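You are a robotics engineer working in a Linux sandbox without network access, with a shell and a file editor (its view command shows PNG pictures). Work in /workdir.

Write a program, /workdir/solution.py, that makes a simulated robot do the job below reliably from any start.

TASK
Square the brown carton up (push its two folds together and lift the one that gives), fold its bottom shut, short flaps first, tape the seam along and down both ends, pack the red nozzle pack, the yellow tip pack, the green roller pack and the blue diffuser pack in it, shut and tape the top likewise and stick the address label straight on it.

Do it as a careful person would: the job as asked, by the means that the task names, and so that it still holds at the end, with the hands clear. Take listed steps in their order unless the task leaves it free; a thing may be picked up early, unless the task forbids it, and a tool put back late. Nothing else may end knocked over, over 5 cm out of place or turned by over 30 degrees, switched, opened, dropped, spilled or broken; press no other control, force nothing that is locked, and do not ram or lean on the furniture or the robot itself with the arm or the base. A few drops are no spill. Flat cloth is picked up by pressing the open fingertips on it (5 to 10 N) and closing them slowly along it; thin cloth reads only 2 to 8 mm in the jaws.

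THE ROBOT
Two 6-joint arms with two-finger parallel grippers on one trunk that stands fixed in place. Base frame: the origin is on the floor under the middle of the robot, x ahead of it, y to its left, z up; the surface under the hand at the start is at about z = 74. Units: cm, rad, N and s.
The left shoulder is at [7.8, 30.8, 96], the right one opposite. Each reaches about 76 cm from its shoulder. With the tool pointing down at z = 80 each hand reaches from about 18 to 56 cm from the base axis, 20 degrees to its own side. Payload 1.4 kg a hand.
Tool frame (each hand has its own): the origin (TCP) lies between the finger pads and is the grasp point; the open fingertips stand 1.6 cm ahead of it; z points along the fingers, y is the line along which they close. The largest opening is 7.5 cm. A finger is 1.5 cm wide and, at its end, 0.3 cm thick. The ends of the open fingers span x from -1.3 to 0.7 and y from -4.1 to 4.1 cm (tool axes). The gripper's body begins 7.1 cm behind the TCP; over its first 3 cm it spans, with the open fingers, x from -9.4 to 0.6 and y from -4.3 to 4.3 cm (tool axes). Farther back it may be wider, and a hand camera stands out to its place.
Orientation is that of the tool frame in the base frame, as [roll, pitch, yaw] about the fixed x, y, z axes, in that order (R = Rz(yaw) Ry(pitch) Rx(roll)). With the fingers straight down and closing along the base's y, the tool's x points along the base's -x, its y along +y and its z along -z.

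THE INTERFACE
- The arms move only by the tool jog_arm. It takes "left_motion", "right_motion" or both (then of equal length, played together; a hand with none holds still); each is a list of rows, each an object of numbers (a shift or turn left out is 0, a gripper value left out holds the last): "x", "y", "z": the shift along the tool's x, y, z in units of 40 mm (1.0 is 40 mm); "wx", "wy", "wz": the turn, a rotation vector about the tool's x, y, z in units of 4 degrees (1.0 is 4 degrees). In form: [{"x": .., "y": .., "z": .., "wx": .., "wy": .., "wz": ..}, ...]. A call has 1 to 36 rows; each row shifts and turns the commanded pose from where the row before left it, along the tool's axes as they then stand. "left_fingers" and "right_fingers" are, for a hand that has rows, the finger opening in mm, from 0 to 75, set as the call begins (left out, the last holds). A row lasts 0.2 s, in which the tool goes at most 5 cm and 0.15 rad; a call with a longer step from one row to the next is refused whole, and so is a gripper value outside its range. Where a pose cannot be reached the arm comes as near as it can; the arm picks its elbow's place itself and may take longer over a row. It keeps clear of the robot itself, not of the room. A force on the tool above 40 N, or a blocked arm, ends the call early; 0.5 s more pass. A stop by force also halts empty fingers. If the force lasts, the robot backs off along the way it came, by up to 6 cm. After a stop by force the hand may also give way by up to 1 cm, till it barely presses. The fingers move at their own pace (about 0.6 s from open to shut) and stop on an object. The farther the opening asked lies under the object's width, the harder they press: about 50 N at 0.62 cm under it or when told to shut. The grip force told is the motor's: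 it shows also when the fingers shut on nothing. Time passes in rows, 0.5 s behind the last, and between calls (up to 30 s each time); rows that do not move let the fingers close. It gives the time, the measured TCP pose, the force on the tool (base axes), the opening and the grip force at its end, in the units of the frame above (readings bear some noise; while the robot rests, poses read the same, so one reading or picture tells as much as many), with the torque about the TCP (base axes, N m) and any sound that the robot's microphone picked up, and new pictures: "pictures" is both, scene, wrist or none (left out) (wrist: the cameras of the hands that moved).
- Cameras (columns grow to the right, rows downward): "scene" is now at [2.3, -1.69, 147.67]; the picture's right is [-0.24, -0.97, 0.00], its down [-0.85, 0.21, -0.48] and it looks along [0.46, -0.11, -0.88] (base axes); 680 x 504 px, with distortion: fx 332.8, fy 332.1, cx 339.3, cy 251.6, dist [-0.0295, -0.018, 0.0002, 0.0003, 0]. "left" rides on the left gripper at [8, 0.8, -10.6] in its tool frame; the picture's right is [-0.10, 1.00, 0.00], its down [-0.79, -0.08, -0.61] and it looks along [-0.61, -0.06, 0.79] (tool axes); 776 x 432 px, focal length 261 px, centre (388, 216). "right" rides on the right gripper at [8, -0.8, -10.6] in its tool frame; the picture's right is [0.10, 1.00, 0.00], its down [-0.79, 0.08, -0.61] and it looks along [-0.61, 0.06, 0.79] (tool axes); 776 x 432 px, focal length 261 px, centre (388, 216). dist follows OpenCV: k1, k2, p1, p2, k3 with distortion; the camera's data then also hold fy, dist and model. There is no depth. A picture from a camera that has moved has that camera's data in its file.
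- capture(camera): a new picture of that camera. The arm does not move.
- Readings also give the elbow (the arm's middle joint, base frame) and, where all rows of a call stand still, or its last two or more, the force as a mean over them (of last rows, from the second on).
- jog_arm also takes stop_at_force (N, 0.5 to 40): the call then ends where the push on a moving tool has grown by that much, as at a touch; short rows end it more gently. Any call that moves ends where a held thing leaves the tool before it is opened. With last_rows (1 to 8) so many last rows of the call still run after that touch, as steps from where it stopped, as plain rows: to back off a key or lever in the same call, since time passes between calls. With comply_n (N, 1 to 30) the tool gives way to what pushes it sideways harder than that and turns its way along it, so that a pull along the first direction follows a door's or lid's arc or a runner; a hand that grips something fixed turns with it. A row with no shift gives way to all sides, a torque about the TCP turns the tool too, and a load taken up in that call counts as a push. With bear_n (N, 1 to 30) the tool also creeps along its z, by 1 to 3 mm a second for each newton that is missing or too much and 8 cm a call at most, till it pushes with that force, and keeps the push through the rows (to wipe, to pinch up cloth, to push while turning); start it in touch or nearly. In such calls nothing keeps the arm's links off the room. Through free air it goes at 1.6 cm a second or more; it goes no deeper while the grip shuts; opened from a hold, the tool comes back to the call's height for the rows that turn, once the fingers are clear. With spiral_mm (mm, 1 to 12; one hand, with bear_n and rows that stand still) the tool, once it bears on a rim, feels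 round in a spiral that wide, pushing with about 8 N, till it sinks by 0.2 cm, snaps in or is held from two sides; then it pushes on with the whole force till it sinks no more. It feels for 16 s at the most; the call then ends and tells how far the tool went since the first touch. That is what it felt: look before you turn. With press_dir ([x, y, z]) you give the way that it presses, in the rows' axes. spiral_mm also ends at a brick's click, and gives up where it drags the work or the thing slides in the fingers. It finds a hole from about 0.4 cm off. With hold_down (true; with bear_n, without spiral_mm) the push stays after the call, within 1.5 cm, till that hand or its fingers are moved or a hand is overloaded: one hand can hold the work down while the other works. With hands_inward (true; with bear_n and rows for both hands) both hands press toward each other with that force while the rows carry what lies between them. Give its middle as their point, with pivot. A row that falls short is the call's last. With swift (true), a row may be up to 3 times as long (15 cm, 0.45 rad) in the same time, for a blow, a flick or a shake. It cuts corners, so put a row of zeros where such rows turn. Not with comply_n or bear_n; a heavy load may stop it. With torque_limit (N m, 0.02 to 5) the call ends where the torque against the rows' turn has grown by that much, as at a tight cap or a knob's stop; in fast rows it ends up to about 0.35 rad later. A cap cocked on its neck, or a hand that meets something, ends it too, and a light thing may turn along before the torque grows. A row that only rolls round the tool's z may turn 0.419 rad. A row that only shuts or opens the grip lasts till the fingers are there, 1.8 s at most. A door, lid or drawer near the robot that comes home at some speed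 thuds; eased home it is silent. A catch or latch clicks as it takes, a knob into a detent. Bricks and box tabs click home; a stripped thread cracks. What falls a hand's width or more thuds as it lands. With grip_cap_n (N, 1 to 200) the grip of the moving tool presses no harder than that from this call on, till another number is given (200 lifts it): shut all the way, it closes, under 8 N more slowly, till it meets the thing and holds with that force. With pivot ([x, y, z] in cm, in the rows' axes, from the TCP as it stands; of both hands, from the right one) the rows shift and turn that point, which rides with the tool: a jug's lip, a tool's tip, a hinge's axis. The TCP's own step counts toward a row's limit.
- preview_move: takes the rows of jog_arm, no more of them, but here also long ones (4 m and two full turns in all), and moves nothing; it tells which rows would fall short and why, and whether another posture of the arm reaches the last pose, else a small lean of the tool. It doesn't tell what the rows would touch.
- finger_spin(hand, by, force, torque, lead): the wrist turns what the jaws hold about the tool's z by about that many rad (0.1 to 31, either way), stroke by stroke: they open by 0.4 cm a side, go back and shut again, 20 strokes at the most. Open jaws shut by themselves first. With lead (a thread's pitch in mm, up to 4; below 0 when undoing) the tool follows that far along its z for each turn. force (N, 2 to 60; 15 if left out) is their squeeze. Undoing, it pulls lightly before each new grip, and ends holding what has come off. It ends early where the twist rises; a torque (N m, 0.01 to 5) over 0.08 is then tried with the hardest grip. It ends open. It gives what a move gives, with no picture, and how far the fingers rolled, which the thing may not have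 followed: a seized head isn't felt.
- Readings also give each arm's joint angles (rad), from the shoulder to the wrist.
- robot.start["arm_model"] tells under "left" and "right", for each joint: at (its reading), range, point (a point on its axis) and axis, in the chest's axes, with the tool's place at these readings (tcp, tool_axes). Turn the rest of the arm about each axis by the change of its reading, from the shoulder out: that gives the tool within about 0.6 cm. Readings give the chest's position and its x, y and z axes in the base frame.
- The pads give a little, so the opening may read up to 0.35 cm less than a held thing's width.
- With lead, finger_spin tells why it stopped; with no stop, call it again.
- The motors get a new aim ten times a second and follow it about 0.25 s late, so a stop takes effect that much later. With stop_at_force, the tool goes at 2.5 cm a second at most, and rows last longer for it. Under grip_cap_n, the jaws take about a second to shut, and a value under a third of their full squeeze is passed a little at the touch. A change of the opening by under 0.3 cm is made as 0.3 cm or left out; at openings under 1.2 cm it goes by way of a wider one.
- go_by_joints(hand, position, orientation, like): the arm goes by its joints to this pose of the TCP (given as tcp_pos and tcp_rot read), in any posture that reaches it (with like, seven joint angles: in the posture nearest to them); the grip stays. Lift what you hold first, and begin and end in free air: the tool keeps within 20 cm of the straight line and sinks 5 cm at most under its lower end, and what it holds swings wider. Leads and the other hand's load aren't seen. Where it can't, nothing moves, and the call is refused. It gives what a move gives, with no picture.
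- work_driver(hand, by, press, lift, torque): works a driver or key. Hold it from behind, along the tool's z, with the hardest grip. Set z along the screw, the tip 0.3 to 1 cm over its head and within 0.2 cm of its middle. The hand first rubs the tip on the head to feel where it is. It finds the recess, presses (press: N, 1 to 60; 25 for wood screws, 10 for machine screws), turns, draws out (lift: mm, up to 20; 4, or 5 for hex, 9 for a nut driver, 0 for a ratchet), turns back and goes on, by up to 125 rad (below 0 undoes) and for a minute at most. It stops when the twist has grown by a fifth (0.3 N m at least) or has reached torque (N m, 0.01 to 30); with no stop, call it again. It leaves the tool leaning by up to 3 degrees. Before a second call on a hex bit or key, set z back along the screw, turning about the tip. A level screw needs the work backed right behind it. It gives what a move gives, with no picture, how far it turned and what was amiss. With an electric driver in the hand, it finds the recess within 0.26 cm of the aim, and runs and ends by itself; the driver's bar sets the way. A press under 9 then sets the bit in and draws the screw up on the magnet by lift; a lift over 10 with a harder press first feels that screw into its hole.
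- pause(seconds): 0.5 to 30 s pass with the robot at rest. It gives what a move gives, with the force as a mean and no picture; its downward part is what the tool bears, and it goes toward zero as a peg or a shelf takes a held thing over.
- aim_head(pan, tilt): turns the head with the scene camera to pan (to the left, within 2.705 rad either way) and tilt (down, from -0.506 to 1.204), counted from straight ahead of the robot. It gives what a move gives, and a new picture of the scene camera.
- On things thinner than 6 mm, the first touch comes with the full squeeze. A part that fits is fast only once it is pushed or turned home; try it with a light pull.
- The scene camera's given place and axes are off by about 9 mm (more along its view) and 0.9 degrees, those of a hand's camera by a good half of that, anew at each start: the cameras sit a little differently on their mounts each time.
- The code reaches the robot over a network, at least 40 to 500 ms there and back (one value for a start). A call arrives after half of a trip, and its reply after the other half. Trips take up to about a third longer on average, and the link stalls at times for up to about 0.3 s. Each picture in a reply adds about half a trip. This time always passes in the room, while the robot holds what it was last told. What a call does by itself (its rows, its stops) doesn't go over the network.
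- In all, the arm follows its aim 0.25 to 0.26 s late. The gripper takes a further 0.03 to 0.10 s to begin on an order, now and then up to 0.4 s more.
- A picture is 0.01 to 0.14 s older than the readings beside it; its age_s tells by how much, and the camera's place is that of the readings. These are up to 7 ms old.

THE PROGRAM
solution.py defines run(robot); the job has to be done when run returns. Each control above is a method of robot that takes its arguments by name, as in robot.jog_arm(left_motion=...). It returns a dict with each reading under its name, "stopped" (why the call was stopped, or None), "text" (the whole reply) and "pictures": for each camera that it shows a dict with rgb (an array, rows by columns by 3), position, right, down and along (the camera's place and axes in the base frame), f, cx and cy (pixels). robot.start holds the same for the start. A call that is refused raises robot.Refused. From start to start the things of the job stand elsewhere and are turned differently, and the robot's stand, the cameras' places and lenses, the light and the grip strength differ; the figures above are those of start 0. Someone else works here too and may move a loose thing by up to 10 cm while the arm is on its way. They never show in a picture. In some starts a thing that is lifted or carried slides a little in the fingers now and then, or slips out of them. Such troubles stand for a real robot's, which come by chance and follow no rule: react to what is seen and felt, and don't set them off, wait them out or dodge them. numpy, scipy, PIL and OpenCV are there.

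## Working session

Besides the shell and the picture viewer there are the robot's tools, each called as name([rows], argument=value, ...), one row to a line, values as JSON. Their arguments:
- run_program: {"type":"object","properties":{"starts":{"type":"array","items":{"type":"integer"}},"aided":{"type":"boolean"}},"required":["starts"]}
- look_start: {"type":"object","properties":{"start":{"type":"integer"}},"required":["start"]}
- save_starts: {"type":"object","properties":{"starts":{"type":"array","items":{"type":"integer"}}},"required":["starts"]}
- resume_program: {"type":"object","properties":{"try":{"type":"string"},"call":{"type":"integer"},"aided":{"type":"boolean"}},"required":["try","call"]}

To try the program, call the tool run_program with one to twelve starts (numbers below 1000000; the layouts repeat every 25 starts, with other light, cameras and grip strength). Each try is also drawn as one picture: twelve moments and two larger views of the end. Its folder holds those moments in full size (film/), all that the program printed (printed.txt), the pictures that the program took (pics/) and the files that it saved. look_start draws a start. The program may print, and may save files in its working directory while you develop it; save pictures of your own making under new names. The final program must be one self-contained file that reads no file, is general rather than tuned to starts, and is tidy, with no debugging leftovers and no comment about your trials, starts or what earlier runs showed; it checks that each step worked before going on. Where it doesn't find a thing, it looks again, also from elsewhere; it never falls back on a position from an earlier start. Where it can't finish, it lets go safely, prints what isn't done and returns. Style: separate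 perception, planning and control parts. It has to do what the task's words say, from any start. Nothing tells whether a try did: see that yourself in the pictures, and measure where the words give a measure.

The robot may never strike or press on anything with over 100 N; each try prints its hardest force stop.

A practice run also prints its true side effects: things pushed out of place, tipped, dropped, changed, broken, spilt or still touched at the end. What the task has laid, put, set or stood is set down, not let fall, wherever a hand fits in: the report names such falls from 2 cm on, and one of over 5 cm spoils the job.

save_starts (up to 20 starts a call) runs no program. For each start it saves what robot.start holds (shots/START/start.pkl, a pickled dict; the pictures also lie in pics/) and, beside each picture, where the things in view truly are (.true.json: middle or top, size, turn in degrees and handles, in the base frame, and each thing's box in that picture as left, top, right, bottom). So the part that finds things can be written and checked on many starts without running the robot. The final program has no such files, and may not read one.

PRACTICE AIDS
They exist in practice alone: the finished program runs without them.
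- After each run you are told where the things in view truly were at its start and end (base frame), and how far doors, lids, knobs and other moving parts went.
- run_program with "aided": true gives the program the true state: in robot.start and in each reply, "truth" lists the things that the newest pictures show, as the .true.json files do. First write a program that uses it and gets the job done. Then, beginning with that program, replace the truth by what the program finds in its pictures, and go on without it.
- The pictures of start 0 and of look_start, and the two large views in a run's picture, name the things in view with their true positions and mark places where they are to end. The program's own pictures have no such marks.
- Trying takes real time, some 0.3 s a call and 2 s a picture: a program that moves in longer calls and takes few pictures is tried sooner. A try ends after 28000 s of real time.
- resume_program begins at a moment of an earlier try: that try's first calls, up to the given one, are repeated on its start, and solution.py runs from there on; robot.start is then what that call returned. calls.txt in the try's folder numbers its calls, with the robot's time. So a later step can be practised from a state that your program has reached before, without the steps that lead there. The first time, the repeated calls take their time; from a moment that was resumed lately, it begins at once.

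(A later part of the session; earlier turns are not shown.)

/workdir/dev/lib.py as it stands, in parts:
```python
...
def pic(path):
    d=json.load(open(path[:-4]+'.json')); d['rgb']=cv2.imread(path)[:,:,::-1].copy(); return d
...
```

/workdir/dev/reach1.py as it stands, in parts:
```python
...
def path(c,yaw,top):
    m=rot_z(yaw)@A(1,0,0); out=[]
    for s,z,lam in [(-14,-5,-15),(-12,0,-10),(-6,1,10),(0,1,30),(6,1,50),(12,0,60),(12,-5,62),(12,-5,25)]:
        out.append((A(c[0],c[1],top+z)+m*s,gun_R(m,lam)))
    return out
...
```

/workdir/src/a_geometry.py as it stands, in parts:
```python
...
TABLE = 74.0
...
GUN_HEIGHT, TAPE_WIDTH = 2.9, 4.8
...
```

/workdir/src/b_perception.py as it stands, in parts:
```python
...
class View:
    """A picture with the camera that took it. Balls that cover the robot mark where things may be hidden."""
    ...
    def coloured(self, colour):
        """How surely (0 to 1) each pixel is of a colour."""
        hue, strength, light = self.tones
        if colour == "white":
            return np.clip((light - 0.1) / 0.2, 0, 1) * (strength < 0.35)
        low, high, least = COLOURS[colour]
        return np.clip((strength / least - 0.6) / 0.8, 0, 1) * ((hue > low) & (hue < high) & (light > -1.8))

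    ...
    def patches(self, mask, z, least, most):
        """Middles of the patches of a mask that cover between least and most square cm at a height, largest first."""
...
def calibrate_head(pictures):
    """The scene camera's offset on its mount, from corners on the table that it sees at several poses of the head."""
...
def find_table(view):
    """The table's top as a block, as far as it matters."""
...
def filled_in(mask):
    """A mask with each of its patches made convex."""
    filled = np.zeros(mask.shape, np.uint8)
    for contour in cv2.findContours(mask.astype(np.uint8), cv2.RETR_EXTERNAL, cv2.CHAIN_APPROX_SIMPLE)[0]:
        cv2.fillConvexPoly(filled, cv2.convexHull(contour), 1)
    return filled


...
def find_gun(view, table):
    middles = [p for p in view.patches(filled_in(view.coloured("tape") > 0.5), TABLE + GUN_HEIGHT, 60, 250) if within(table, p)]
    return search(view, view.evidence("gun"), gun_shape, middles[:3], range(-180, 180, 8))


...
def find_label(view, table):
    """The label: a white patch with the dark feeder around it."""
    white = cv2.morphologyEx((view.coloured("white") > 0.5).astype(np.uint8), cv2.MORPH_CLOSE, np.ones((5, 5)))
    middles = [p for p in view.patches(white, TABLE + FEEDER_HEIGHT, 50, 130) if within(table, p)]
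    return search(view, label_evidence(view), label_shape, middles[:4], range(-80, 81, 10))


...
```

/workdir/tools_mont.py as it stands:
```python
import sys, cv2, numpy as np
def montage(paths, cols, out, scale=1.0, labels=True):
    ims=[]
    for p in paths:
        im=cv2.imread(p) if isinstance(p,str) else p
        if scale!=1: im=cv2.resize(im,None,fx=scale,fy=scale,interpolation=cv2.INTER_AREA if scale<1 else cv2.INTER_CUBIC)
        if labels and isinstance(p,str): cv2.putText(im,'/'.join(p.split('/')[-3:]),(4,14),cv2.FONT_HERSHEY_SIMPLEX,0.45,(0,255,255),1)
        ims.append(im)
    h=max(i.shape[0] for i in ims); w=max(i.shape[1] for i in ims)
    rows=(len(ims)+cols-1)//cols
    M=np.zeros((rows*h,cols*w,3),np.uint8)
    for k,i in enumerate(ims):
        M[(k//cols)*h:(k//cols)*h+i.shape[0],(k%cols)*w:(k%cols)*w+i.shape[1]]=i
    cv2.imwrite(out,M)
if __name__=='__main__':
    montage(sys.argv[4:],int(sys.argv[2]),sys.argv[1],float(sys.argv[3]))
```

View /workdir/runs/121_start308/film.png

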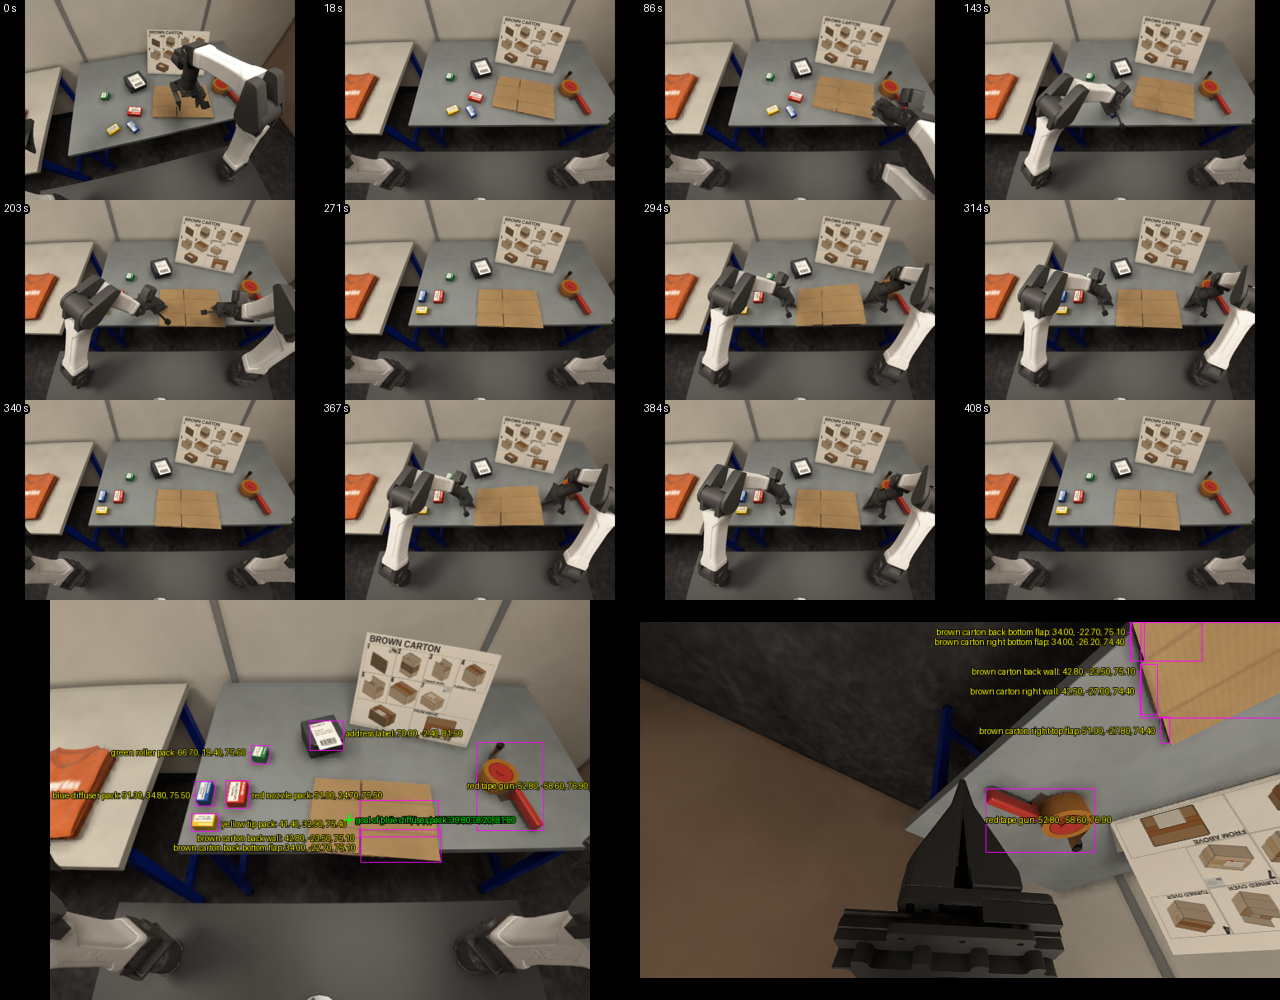

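```bash
cd /workdir && cat dev/lib.py | head -70; cat pc.py; ls runs/121_start308/pics | grep png | tr '\n' ' '; awk '{printf "%s:%s ", $1, substr($4,1,3)}' runs/121_start308/calls.txt | cut -c1-1500; cat runs/121_start308/pics/0*_left.json | head -c 900
```

```text
import sys,json,pickle,glob,os,time
sys.path.insert(0,'/workdir')
from tools_mont import montage
for f in ('a_geometry','b_perception','c_planning','c_poses'): exec(open(f'/workdir/src/{f}.py').read())
np.set_printoptions(precision=2,suppress=True,linewidth=170)
def pic(path):
    d=json.load(open(path[:-4]+'.json')); d['rgb']=cv2.imread(path)[:,:,::-1].copy(); return d
def truth(s):
    d={}
    for c in ['scene','right','left']:
        for t in json.load(open(f'/workdir/shots/{s}/pics/000_{c}.true.json'))['things']: d[t['name']]=t
    return d
def overlay(v,parts,k=3,pad=25,im=None):
    im=cv2.resize(v.rgb[:,:,::-1].copy(),None,fx=k,fy=k,interpolation=cv2.INTER_CUBIC)
    for p in parts:
        h=cv2.convexHull(((v.project(p)+.5)*k-.5).astype(np.float32)); cv2.polylines(im,[np.round(h*8).astype(np.int32)],True,(255,255,0),1,cv2.LINE_AA,3)
    P=v.project(np.vstack(parts)); a=np.maximum(P.min(0)-pad,0).astype(int)*k; b=(P.max(0)+pad).astype(int)*k
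    return im[a[1]:b[1],a[0]:b[0]]
def load_state(run,key):
    def full(x):
        if not isinstance(x, tuple): return x
        if x[0] == "@form": return globals()[x[1][0]](*x[1][1]) if len(x[1]) > 1 else globals()[x[1][0]]
        if x[0] == "@nt": return globals()[x[1]](*[full(v) for v in x[2]])
        if x[0] == "@np": return np.array(x[1], float).reshape(x[2])
        if x[0] == "@dict": return {k: full(v) for k, v in x[1].items()}
        return {"@list": list, "@tuple": tuple}[x[0]](full(v) for v in x[1])
    st=full(pickle.load(open(f'/workdir/runs/{run}/states.pkl','rb'))[key][2]); b=Bench(); vars(b).update(st['bench']); ARM_ERROR.update(st['job'].get('errors',{})); return b,st['job']

def P(x,s): return as_true(s,Pose(vec(*x[s+'_tcp_pos']),Rotation.from_euler('xyz',x[s+'_tcp_rot']).as_matrix()))
def load_log(run):
    load_state(run,1); return pickle.load(open(f'/workdir/runs/{run}/log.pkl','rb'))
def load_all(run,key):
    st=pickle.load(open(f'/workdir/runs/{run}/states.pkl','rb'))[key][2]
    return np.array(st[1]['eyes'][1]['mounts'][1]['scene'][1])
def scene_at(run,call,L=None):
    from pc import picture_file
    L=L or load_log(run); x=[e[3] for e in L if e[0]<=call and 'left_tcp_pos' in e[3]][-1]
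    hid=np.vstack([arm_balls(s,P(x,s),hand_balls(s,round(x[s+'_finger_gap'],1))) for s in SIDES])
    return View(pic(picture_file('/workdir/runs/'+run,call)),load_all(run,1),hid),x
#!/usr/bin/env python3
# usage: pc.py run_dir cols scale x0,y0,x1,y1|- call [call...]   (pictures by the number of the call)
import sys,glob,cv2,re
from tools_mont import montage
def picture_file(d,call):
    calls=[int(l.split()[0][1:]) for l in open(d+'/trace.txt') if l.startswith('#') and ' PIC' in l]
    fs=[f for f in sorted(glob.glob(d+'/pics/*.png'),key=lambda f:int(f.split('/')[-1].split('_')[0])) if not f.split('/')[-1].startswith('000')]
    return fs[calls.index(call)-len(calls)]
if __name__=='__main__':
    d=sorted(glob.glob('/workdir/runs/'+sys.argv[1]+'*'),key=len)[0]
    ims=[]
    for c in sys.argv[5:]:
        f=picture_file(d,int(c)); im=cv2.imread(f)
        if 'scene' not in f: im=cv2.rotate(im,cv2.ROTATE_180)
        if sys.argv[4]!='-':
            x0,y0,x1,y1=map(int,sys.argv[4].split(',')); im=im[y0:y1,x0:x1]
        k=float(sys.argv[3]); im=cv2.resize(im,None,fx=k,fy=k,interpolation=cv2.INTER_CUBIC if k>1 else cv2.INTER_AREA)
        cv2.putText(im,'#'+c,(4,14),cv2.FONT_HERSHEY_SIMPLEX,0.45,(0,255,255),1); ims.append(im)
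    montage(ims,int(sys.argv[2]),'/workdir/v/m.png')
000_left.png 000_right.png 000_scene.png 003_scene.png 004_scene.png 005_scene.png 006_scene.png 007_scene.png 008_scene.png 009_scene.png 010_scene.png 011_scene.png 015_left.png 018_left.png 020_left.png 024_left.png 026_left.png 029_left.png 032_scene.png 035_right.png 037_right.png 040_right.png 042_right.png 045_right.png 047_right.png 051_scene.png 055_left.png 068_left.png 081_left.png 096_scene.png 101_scene.png 104_scene.png 114_scene.png 115_scene.png 116_scene.png 117_scene.png 118_scene.png 121_scene.png 131_scene.png 132_scene.png 133_scene.png 134_scene.png 135_scene.png 138_scene.png 148_scene.png 149_scene.png 150_scene.png 151_scene.png 152_scene.png 155_scene.png 165_scene.png 166_scene.png 167_scene.png 168_scene.png 169_scene.png 172_scene.png 182_scene.png 183_scene.png 184_scene.png 185_scene.png 186_scene.png 190_scene.png 1:jog 2:aim 3:aim 4:aim 5:aim 6:aim 7:cap 8:cap 9:cap 10:cap 11:jog 12:jog 13:cap 14:jog 15:cap 16:jog 17:cap 18:jog 19:cap 20:jog 21:cap 22:jog 23:cap 24:jog 25:cap 26:jog 27:cap 28:jog 29:cap 30:jog 31:cap 32:jog 33:cap 34:jog 35:cap 36:jog 37:cap 38:jog 39:cap 40:jog 41:jog 42:cap 43:jog 44:jog 45:jog 46:jog 47:jog 48:jog 49:jog 50:jog 51:jog 52:cap 53:jog 54:jog 55:jog 56:jog 57:jog 58:jog 59:jog 60:jog 61:jog 62:cap 63:jog 64:jog 65:jog 66:jog 67:jog 68:jog 69:jog 70:jog 71:jog 72:jog 73:jog 74:cap 75:jog 76:jog 77:jog 78:cap 79:jog 80:jog 81:cap 82:jog 83:jog 84:jog 85:jog 86:jog 87:jog 88:jog 89:jog 90:cap 91:cap 92:cap 93:cap 94:cap 95:jog 96:jog 97:cap 98:jog 99:jog 100:jog 101:jog 102:jog 103:jog 104:jog 105:jog 106:cap 107:cap 108:cap 109:cap 110:cap 111:jog 112:jog 113:cap 114:jog 115:jog 116:jog 117:jog 118:jog 119:jog 120:jog 121:jog 122:cap 123:cap 124:cap 125:cap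 126:cap 127:jog 128:jog 129:cap 130:jog 131:jog 132:jog 133:jog 134:jog 135:jog 136:jog 137:jog 138:cap 139:cap 140:cap 141:cap 142:cap 143:jog 144:jog 145:cap 146:jog 147:jog 148:jog 149:jog 150:jog 151:jog 152:jog 153:jog 154:cap 155:cap 156:cap 157:cap 158:cap 159:jog 160:jog 161:jog 162:cap 163:jog 164:jog 165:jog 166:jog 167:jog 168:jog 169:jog 170:jog 
{"position": [19.82, 44.27, 109.24], "right": [0.0971, 0.9951, 0.0159], "down": [0.7866, -0.0865, 0.6113], "along": [0.6098, -0.0469, -0.7912], "f": 261.2, "cx": 388.0, "cy": 216.0, "age_s": 0.03}{"position": [47.43, -0.11, 95.21], "right": [-0.0541, -0.6207, 0.7823], "down": [-0.9949, 0.1006, 0.011], "along": [-0.0854, -0.7776, -0.6229], "f": 261.2, "cx": 388.0, "cy": 216.0, "age_s": 0.038}{"position": [52.75, -11.36, 96.32], "right": [0.0896, -0.8077, 0.5829], "down": [-0.9665, 0.0708, 0.2467], "along": [-0.2405, -0.5854, -0.7742], "f": 261.2, "cx": 388.0, "cy": 216.0, "age_s": 0.035}{"position": [29.89, -9.06, 93.56], "right": [0.7804, 0.2805, 0.5588], "down": [-0.2888, -0.631, 0.7201], "along": [0.5545, -0.7233, -0.4114], "f": 261.2, "cx": 388.0, "cy": 216.0, "age_s": 0.028}{"position": [34.17, -9.0, 108.54], "right": [-0.295, 0.7279, -0.6189], "down": [0.73, 0.5896, 0.3454], "along"
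```

View /workdir/runs/121_start301/pics/006_scene.png

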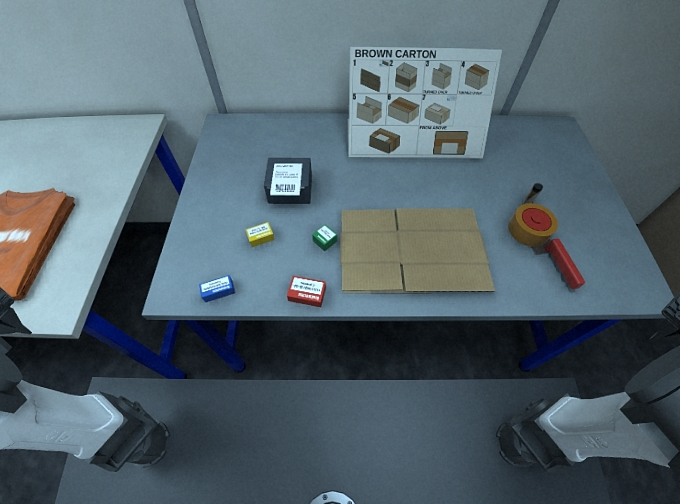

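```bash
cd /workdir/dev && cat > t301.py <<'EOF'
from lib import *
d='/workdir/runs/121_start301/pics/'
ps=[pic(d+'%03d_scene.png'%k) for k in (2,3,4,5,6)]
m=calibrate_head(ps[::-1]); print(m)
ims=[]
for k in (6,7,8,9,10):
    v=View(pic(d+'%03d_scene.png'%k),m); t=find_table(v) if k==6 else t
    print(k,t.centre,t.half)
    print(' patches',v.patches(filled_in(v.coloured("tape") > 0.5), TABLE + GUN_HEIGHT, 20, 2500))
    print(' gun',find_gun(v,t),' label',find_label(v,t))
    if k==6:
        hue,st,li=v.tones
        for nm,(x,y) in dict(card=(440,250),roll=(520,232),handle=(566,262),table=(400,305),table2=(250,160),t3=(600,200),yellow=(260,240),red=(305,300)).items(): print(nm,hue[y,x],st[y,x],li[y,x],v.rgb[y,x])
        for c in ('tape','gun','card'): ims.append(cv2.cvtColor((v.coloured(c)*255).astype(np.uint8),cv2.COLOR_GRAY2BGR))
        ims.append(cv2.cvtColor(np.clip(st*255,0,255).astype(np.uint8),cv2.COLOR_GRAY2BGR))
montage(ims,2,'/workdir/v/m.png')
EOF
python3 t301.py
```

```text
[ 0.91 -0.04 -0.88 -0.01  0.   -0.  ]
6 [ 61.98 -20.3   74.  ] [22.74 18.64  0.  ]
 patches [array([ 56.6 , -55.89,  76.9 ]), array([ 59.15, -50.69,  76.9 ])]
 gun Fit(values=None, misfit=1.0, seen=0.0)  label Fit(values=None, misfit=1.0, seen=0.0)
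card -60.499092 0.026167896 -0.044140816 [121 119  94]
roll -61.310596 0.45566708 -0.601594 [84 67 34]
handle 18.280842 0.7468683 -0.6752906 [134  66  68]
table 124.85718 0.40894848 0.09945154 [109 138 159]
table2 125.76148 0.4125851 -0.033720493 [ 95 122 139]
t3 127.443985 0.4022601 -0.22662878 [ 76  99 111]
yellow -88.575584 1.0304145 -0.31522703 [94 91 26]
red 7.515228 0.9819227 -1.2689908 [87 28 25]
7 [ 61.98 -20.3   74.  ] [22.74 18.64  0.  ]
 patches [array([ 57.13, -54.33,  76.9 ])]
 gun Fit(values=None, misfit=1.0, seen=0.0)  label Fit(values=None, misfit=1.0, seen=0.0)
8 [ 61.98 -20.3   74.  ] [22.74 18.64  0.  ]
 patches [array([ 56.75, -55.9 ,  76.9 ])]
 gun Fit(values=None, misfit=1.0, seen=0.0)  label Fit(values=None, misfit=1.0, seen=0.0)
9 [ 61.98 -20.3   74.  ] [22.74 18.64  0.  ]
 patches [array([ 56.65, -54.37,  76.9 ])]
 gun Fit(values=None, misfit=1.0, seen=0.0)  label Fit(values=None, misfit=1.0, seen=0.0)
10 [ 61.98 -20.3   74.  ] [22.74 18.64  0.  ]
 patches [array([ 58.76, -53.85,  76.9 ])]
 gun Fit(values=None, misfit=1.0, seen=0.0)  label Fit(values=None, misfit=1.0, seen=0.0)
```

View /workdir/v/m.png

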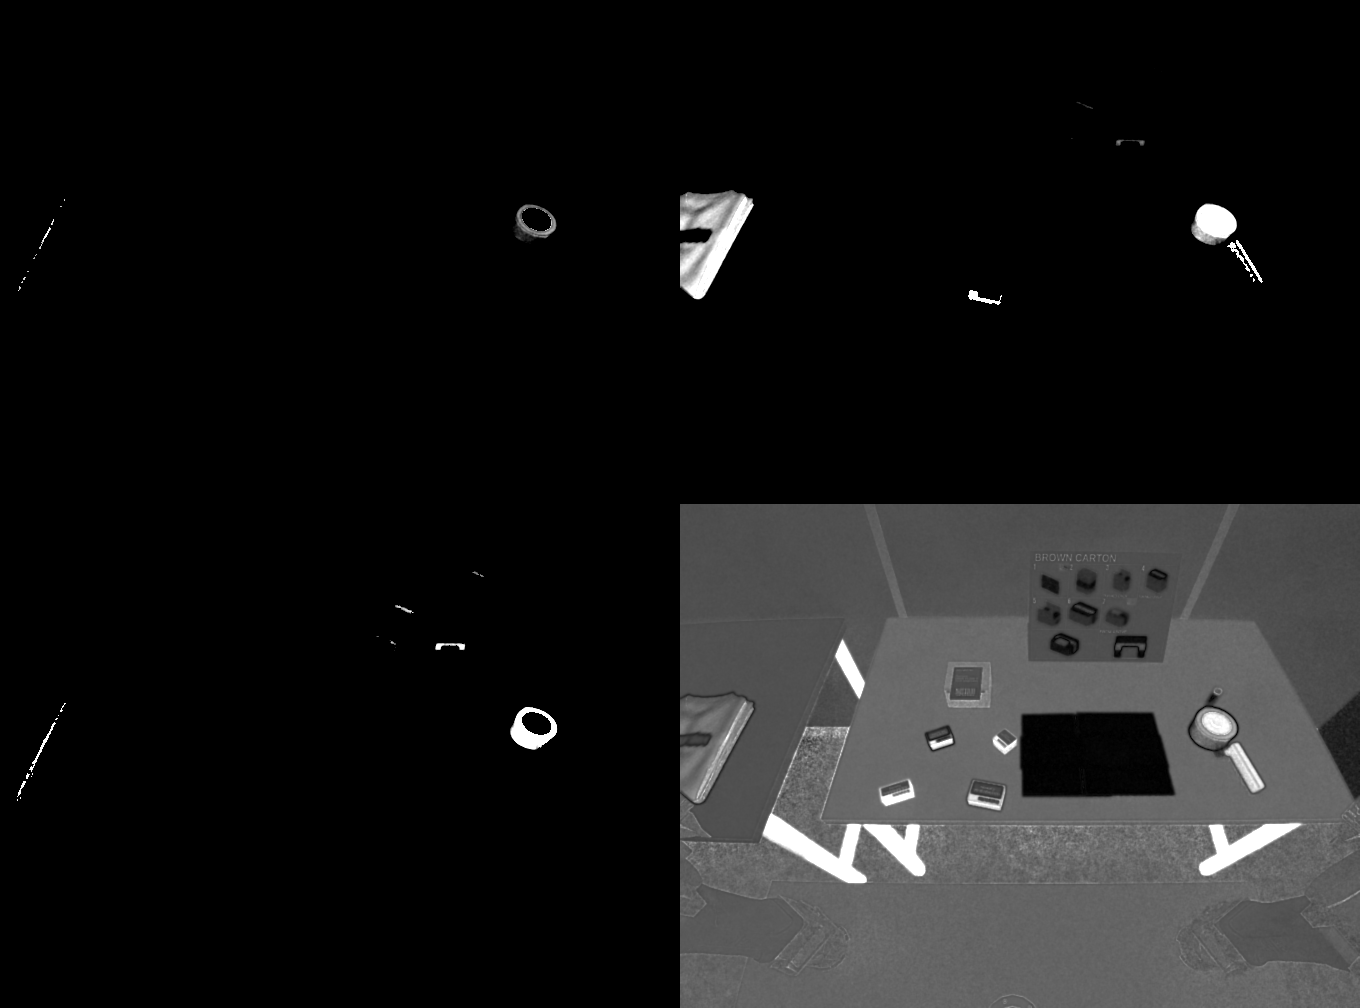

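```bash
cd /workdir/dev && cat > tcast.py <<'EOF'
from lib import *
seen={}
for f in glob.glob('/workdir/shots/*/pics/000_scene.png')+glob.glob('/workdir/runs/*/pics/000_scene.png'):
    s=f.split('/')[3]; s=int(s.split('start')[-1].split('_')[0]); seen.setdefault(s,os.path.dirname(f))
rows=[]
for s,d in sorted(seen.items()):
    r=[s]
    for c in ('scene','left','right'):
        if not os.path.exists(f'{d}/000_{c}.png'): r+=[np.nan]*2; continue
        im=cv2.imread(f'{d}/000_{c}.png')[:,:,::-1]; L=np.log(cv2.GaussianBlur(im.astype(np.float32),(0,0),0.6)+4)[::6,::6].reshape(-1,3)
        L=L[L[:,1]>np.percentile(L[:,1],50)]; L=L[np.ptp(L,axis=1)<0.75]
        w=L[:,0]-L[:,2]; cool=np.percentile(w,15); g=L[np.abs(w-cool)<0.12]
        r+=[np.median(g[:,0]-g[:,1]),np.median(g[:,2]-g[:,1])]
    rows.append(r)
rows=np.array(rows); print(len(rows))
w=rows[:,1::2]-rows[:,2::2]
o=np.argsort(w[:,0])
for k in list(o[:8])+list(o[-8:]): print(int(rows[k,0]),rows[k,1:],w[k])
print(np.nanmean(w,0),np.nanstd(w,0),np.nanstd(w[:,1:]-w[:,:1],0),np.nanmin(w,0),np.nanmax(w,0))
EOF
python3 tcast.py; ls /workdir/runs/*/pics/*.png | wc -l
```

```text
60
301 [-0.24  0.12 -0.08  0.05 -0.08  0.04] [-0.35 -0.13 -0.12]
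306 [-0.08  0.06 -0.03 -0.03 -0.05  0.01] [-0.13 -0.   -0.05]
212 [-0.04  0.07 -0.05  0.03 -0.05  0.1 ] [-0.12 -0.08 -0.15]
111 [-0.09  0.02 -0.09  0.02 -0.08  0.01] [-0.11 -0.11 -0.09]
221 [-0.05  0.01  0.03 -0.05 -0.02 -0.01] [-0.06  0.08 -0.  ]
223 [-0.03  0.01 -0.1   0.02  0.02 -0.04] [-0.04 -0.12  0.06]
101 [-0.05 -0.01 -0.06 -0.01 -0.05 -0.02] [-0.04 -0.05 -0.04]
23 [-0.03  0.01 -0.02  0.02 -0.06  0.02] [-0.03 -0.04 -0.09]
0 [ 0.04 -0.06 -0.11  0.02 -0.01 -0.01] [ 0.09 -0.13  0.  ]
2 [ 0.04 -0.07  0.04 -0.06  0.05 -0.06] [0.1  0.09 0.11]
18 [ 0.05 -0.06 -0.01 -0.04 -0.02 -0.01] [ 0.11  0.03 -0.01]
10 [ 0.05 -0.07 -0.01 -0.04 -0.03 -0.02] [ 0.12  0.03 -0.01]
220 [ 0.05 -0.08 -0.02 -0.04 -0.   -0.04] [0.13 0.02 0.04]
110 [ 0.03 -0.1   0.04 -0.08  0.01 -0.06] [0.13 0.12 0.07]
21 [ 0.08 -0.06 -0.13  0.05 -0.02  0.  ] [ 0.14 -0.17 -0.02]
17 [ 0.07 -0.12  0.   -0.06  0.   -0.04] [0.19 0.06 0.04]
[ 0.03 -0.01 -0.01] [0.08 0.08 0.07] [0.09 0.08] [-0.35 -0.24 -0.15] [0.19 0.29 0.19]
13722
```

```bash
cd /workdir && python3 - <<'EOF'
import cv2,sys
from tools_mont import montage
ims=[]
for k in (104,121,138,155,172,190):
    im=cv2.imread('runs/121_start308/pics/%03d_scene.png'%k)[150:380,200:560]; im=cv2.resize(im,None,fx=1.5,fy=1.5); cv2.putText(im,str(k),(4,14),0,0.5,(0,255,255)); ims.append(im)
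montage(ims,3,'v/m.png')
EOF
sed -n 75,140p src/c_poses.py
```

```text
    return None


FORK_OPENING, OVERBEND, NEAREST_TUBE = 0.5, 135.0, 40.5
BRACING_TIP, FORK_TIP = finger_edge(1), finger_edge(-1, FORK_OPENING)
# How the right hand leans: flat, so that the fold lies between its fingertips, or steep, for a fold that stands off the table.
FLAT_FORK, STEEP_FORK = 40.0, 26.0


def bracing_pose(carton, point, angle=0.0, force=np.zeros(3)):
    """The left fingertip at the fold that stays down; it leans and then backs away as the short walls pass an angle."""
    point = point + carton.R @ LEFT * max(0.0, 9.2 * math.tan(math.radians(max(angle - 90, 0))) - 5.0)
    pose = placing(point, leaning(yaw_of(carton.R) - 65, np.interp(angle, (30, 105), (28, 58)), -1), BRACING_TIP)
    return bearing("left", pose, (point, force))


def fork_pose(carton, point, slant, force=np.zeros(3)):
    """The right fingertips, a little apart, at the fold that gives."""
    return bearing("right", placing(point, leaning(yaw_of(carton.R) + 65, slant, 1), FORK_TIP), (point, force))


def fold_arc(angle, radius=SHORT_WALL):
    """How far the fold that gives has come, in the carton's frame, when the short walls stand at an angle."""
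    return vec(0.0, SHORT_WALL - radius * cos(angle), radius * sin(angle) - 0.5)


def plan_squaring_place(carton, station, slant, blocks, table, bother):
    """Where the flat carton is best squared: where it lies, unless a place by the station is worth the bother."""
    def rate(frame):
        braced, giving = spot(frame, 0, FOLD_BRACED, 0), spot(frame, 0, FOLD_GIVING, 0)
        along = frame.R @ LEFT
        if not within(table, [braced + 3 * along, giving - 3 * along, frame.p], 6.0):
            return -1.0
        swept = min(gap_between(flat_block(f), blocks) for f in sweep(carton, frame)[1:]) - min(gap_between(flat_block(carton), blocks), 1.5)
        left = [bracing_pose(frame, braced + 0.5 * UP, angle) for angle in (0, 105, OVERBEND)] + [bracing_pose(frame, braced + 2.5 * along)]
        right = [fork_pose(frame, giving + way, slant) for way in (-3.5 * along, frame.R @ fold_arc(60), frame.R @ fold_arc(OVERBEND))]
        return min(0.05 + swept / 10, (frame.p[0] - NEAREST_TUBE) / 20, fitness("left", left, hand_balls("left", 0.0), blocks), fitness("right", right, hand_balls("right", FORK_OPENING), blocks))

    def cost(frame):
        offset = frame.p - station.p + 7.0 * LEFT
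        return 0.008 * norm(offset * vec(1, 0.7, 0)) + 0.003 * abs(yaw_of(frame.R) + 3) + bother * (frame is not carton)

    places = [on_table(NEAREST_TUBE + x, station.p[1] + y, yaw) for x in np.arange(0.6, 9, 1.5) for y in range(-15, 6, 2) for yaw in (-15, -3, 9)]
    return best_of([carton] + places, rate, cost)


# --- The open tube, which a squeeze on its walls would shear: it is stood up by its upper long flap, and shifted by two corners ---

# How the left hand nips the flap: from where, how far left of its middle, and how far it bends the flap out at first.
Nip = namedtuple("Nip", "azimuth along bend")
NIP_DEPTH = 2.3
NIPS = [Nip(*values) for values in itertools.product(range(-70, -34, 5), (3.5, 4.5), (20, 26, 32))]


def tube_frame(place, roll):
    """The middle of the tube, rolled so far about the edge over which it comes to stand on a place."""
    R = place.R @ rot_y(roll)
    return Pose(spot(place, -HALF_WIDTH, 0, 0) + R @ vec(-HALF_TUBE, 0, HALF_WIDTH), R)


def nip_pose(frame, nip, bend=0.0, lift=None, back=0.0):
    """The hand on the flap when that is bent out by an angle; till the jaws shut, the flap may be lifted less than that."""
    hinge = spot(frame, FLAP - HALF_TUBE, nip.along, LONG_FLAPS[0].half)
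    point = hinge - frame.R @ rot_y(bend if lift is None else lift) @ AHEAD * (FLAP - NIP_DEPTH + back)
    return Pose(point, frame.R @ rot_y(bend) @ leaning(nip.azimuth, 90, 1))
```

View /workdir/v/m.png

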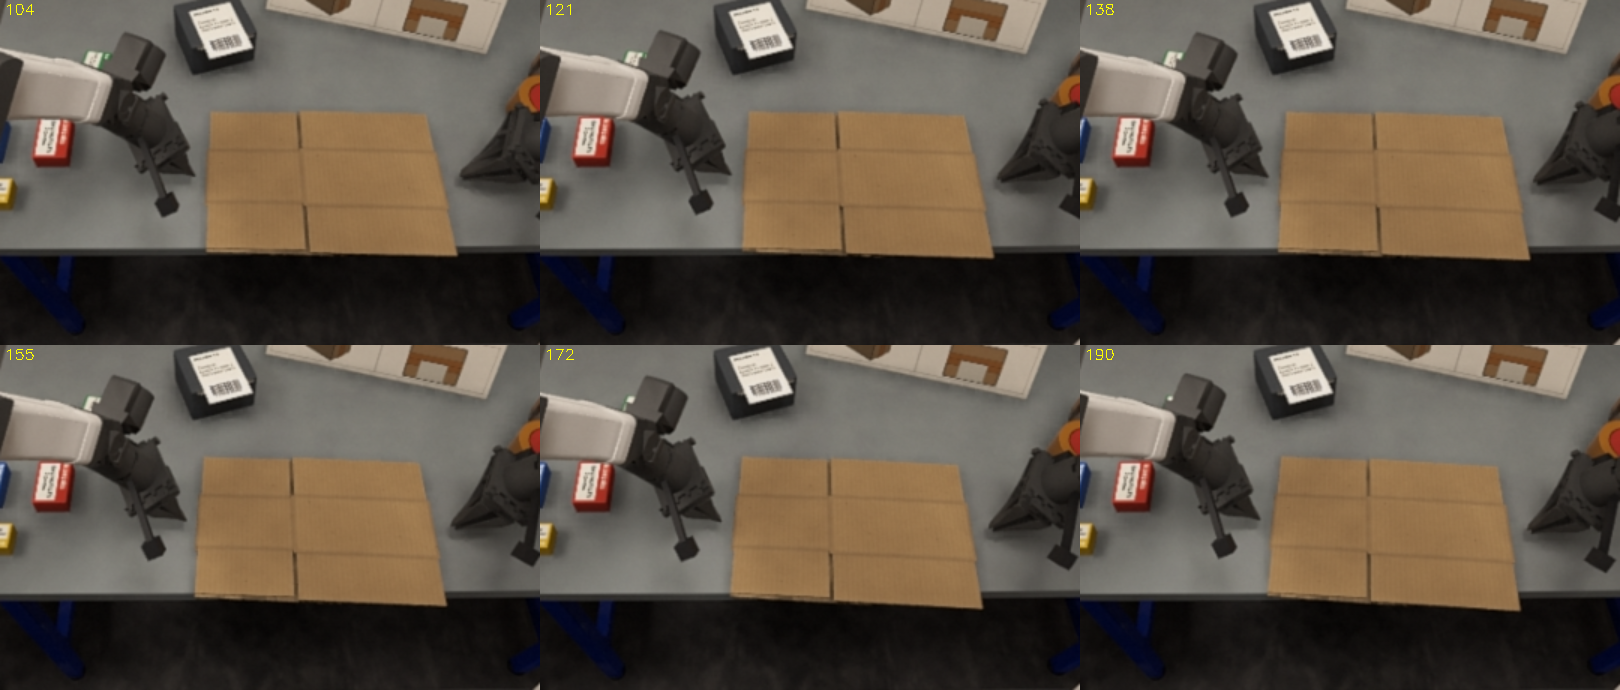

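```bash
cd /workdir && ls runs/121_start308/film runs/121_start307/film | tr '\n' ' '; sed -n 95,130p runs/121_start308/calls.txt | tr '\n' ';'; python3 - <<'EOF'
import cv2,sys,glob
from tools_mont import montage
fs=sorted(glob.glob('runs/121_start308/film/*'))
ims=[]
for k in (4,6,7,9):
    im=cv2.imread(fs[k]); print(fs[k],im.shape); im=cv2.resize(im[150:380,200:600],None,fx=1.9,fy=1.9,interpolation=cv2.INTER_CUBIC); ims.append(im)
montage(ims,2,'v/m.png')
EOF
```

```text
runs/121_start307/film: 00_0s.png 01_110s.png 02_351s.png 03_454s.png 04_558s.png 05_644s.png 06_688s.png 07_735s.png 08_782s.png 09_805s.png 10_832s.png 11_890s.png  runs/121_start308/film: 00_0s.png 01_18s.png 02_86s.png 03_143s.png 04_203s.png 05_271s.png 06_294s.png 07_314s.png 08_340s.png 09_367s.png 10_384s.png 11_408s.png 95 242.9 s jog_arm;96 244.3 s jog_arm;97 244.9 s capture;98 247.8 s jog_arm;99 250.6 s jog_arm;100 254.6 s jog_arm;101 257.9 s jog_arm;102 259.7 s jog_arm;103 261.1 s jog_arm;104 263.9 s jog_arm;105 268.6 s jog_arm;106 269.1 s capture;107 270.0 s capture;108 270.9 s capture;109 271.8 s capture;110 272.6 s capture;111 277.5 s jog_arm;112 278.9 s jog_arm;113 279.4 s capture;114 282.6 s jog_arm;115 285.4 s jog_arm;116 289.4 s jog_arm;117 292.7 s jog_arm;118 294.3 s jog_arm;119 295.8 s jog_arm;120 298.6 s jog_arm;121 303.2 s jog_arm;122 303.8 s capture;123 304.6 s capture;124 305.5 s capture;125 306.4 s capture;126 307.2 s capture;127 312.0 s jog_arm;128 313.4 s jog_arm;129 313.9 s capture;130 316.8 s jog_arm;runs/121_start308/film/04_203s.png (400, 640, 3)
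runs/121_start308/film/06_294s.png (400, 640, 3)
runs/121_start308/film/07_314s.png (400, 640, 3)
runs/121_start308/film/09_367s.png (400, 640, 3)
```

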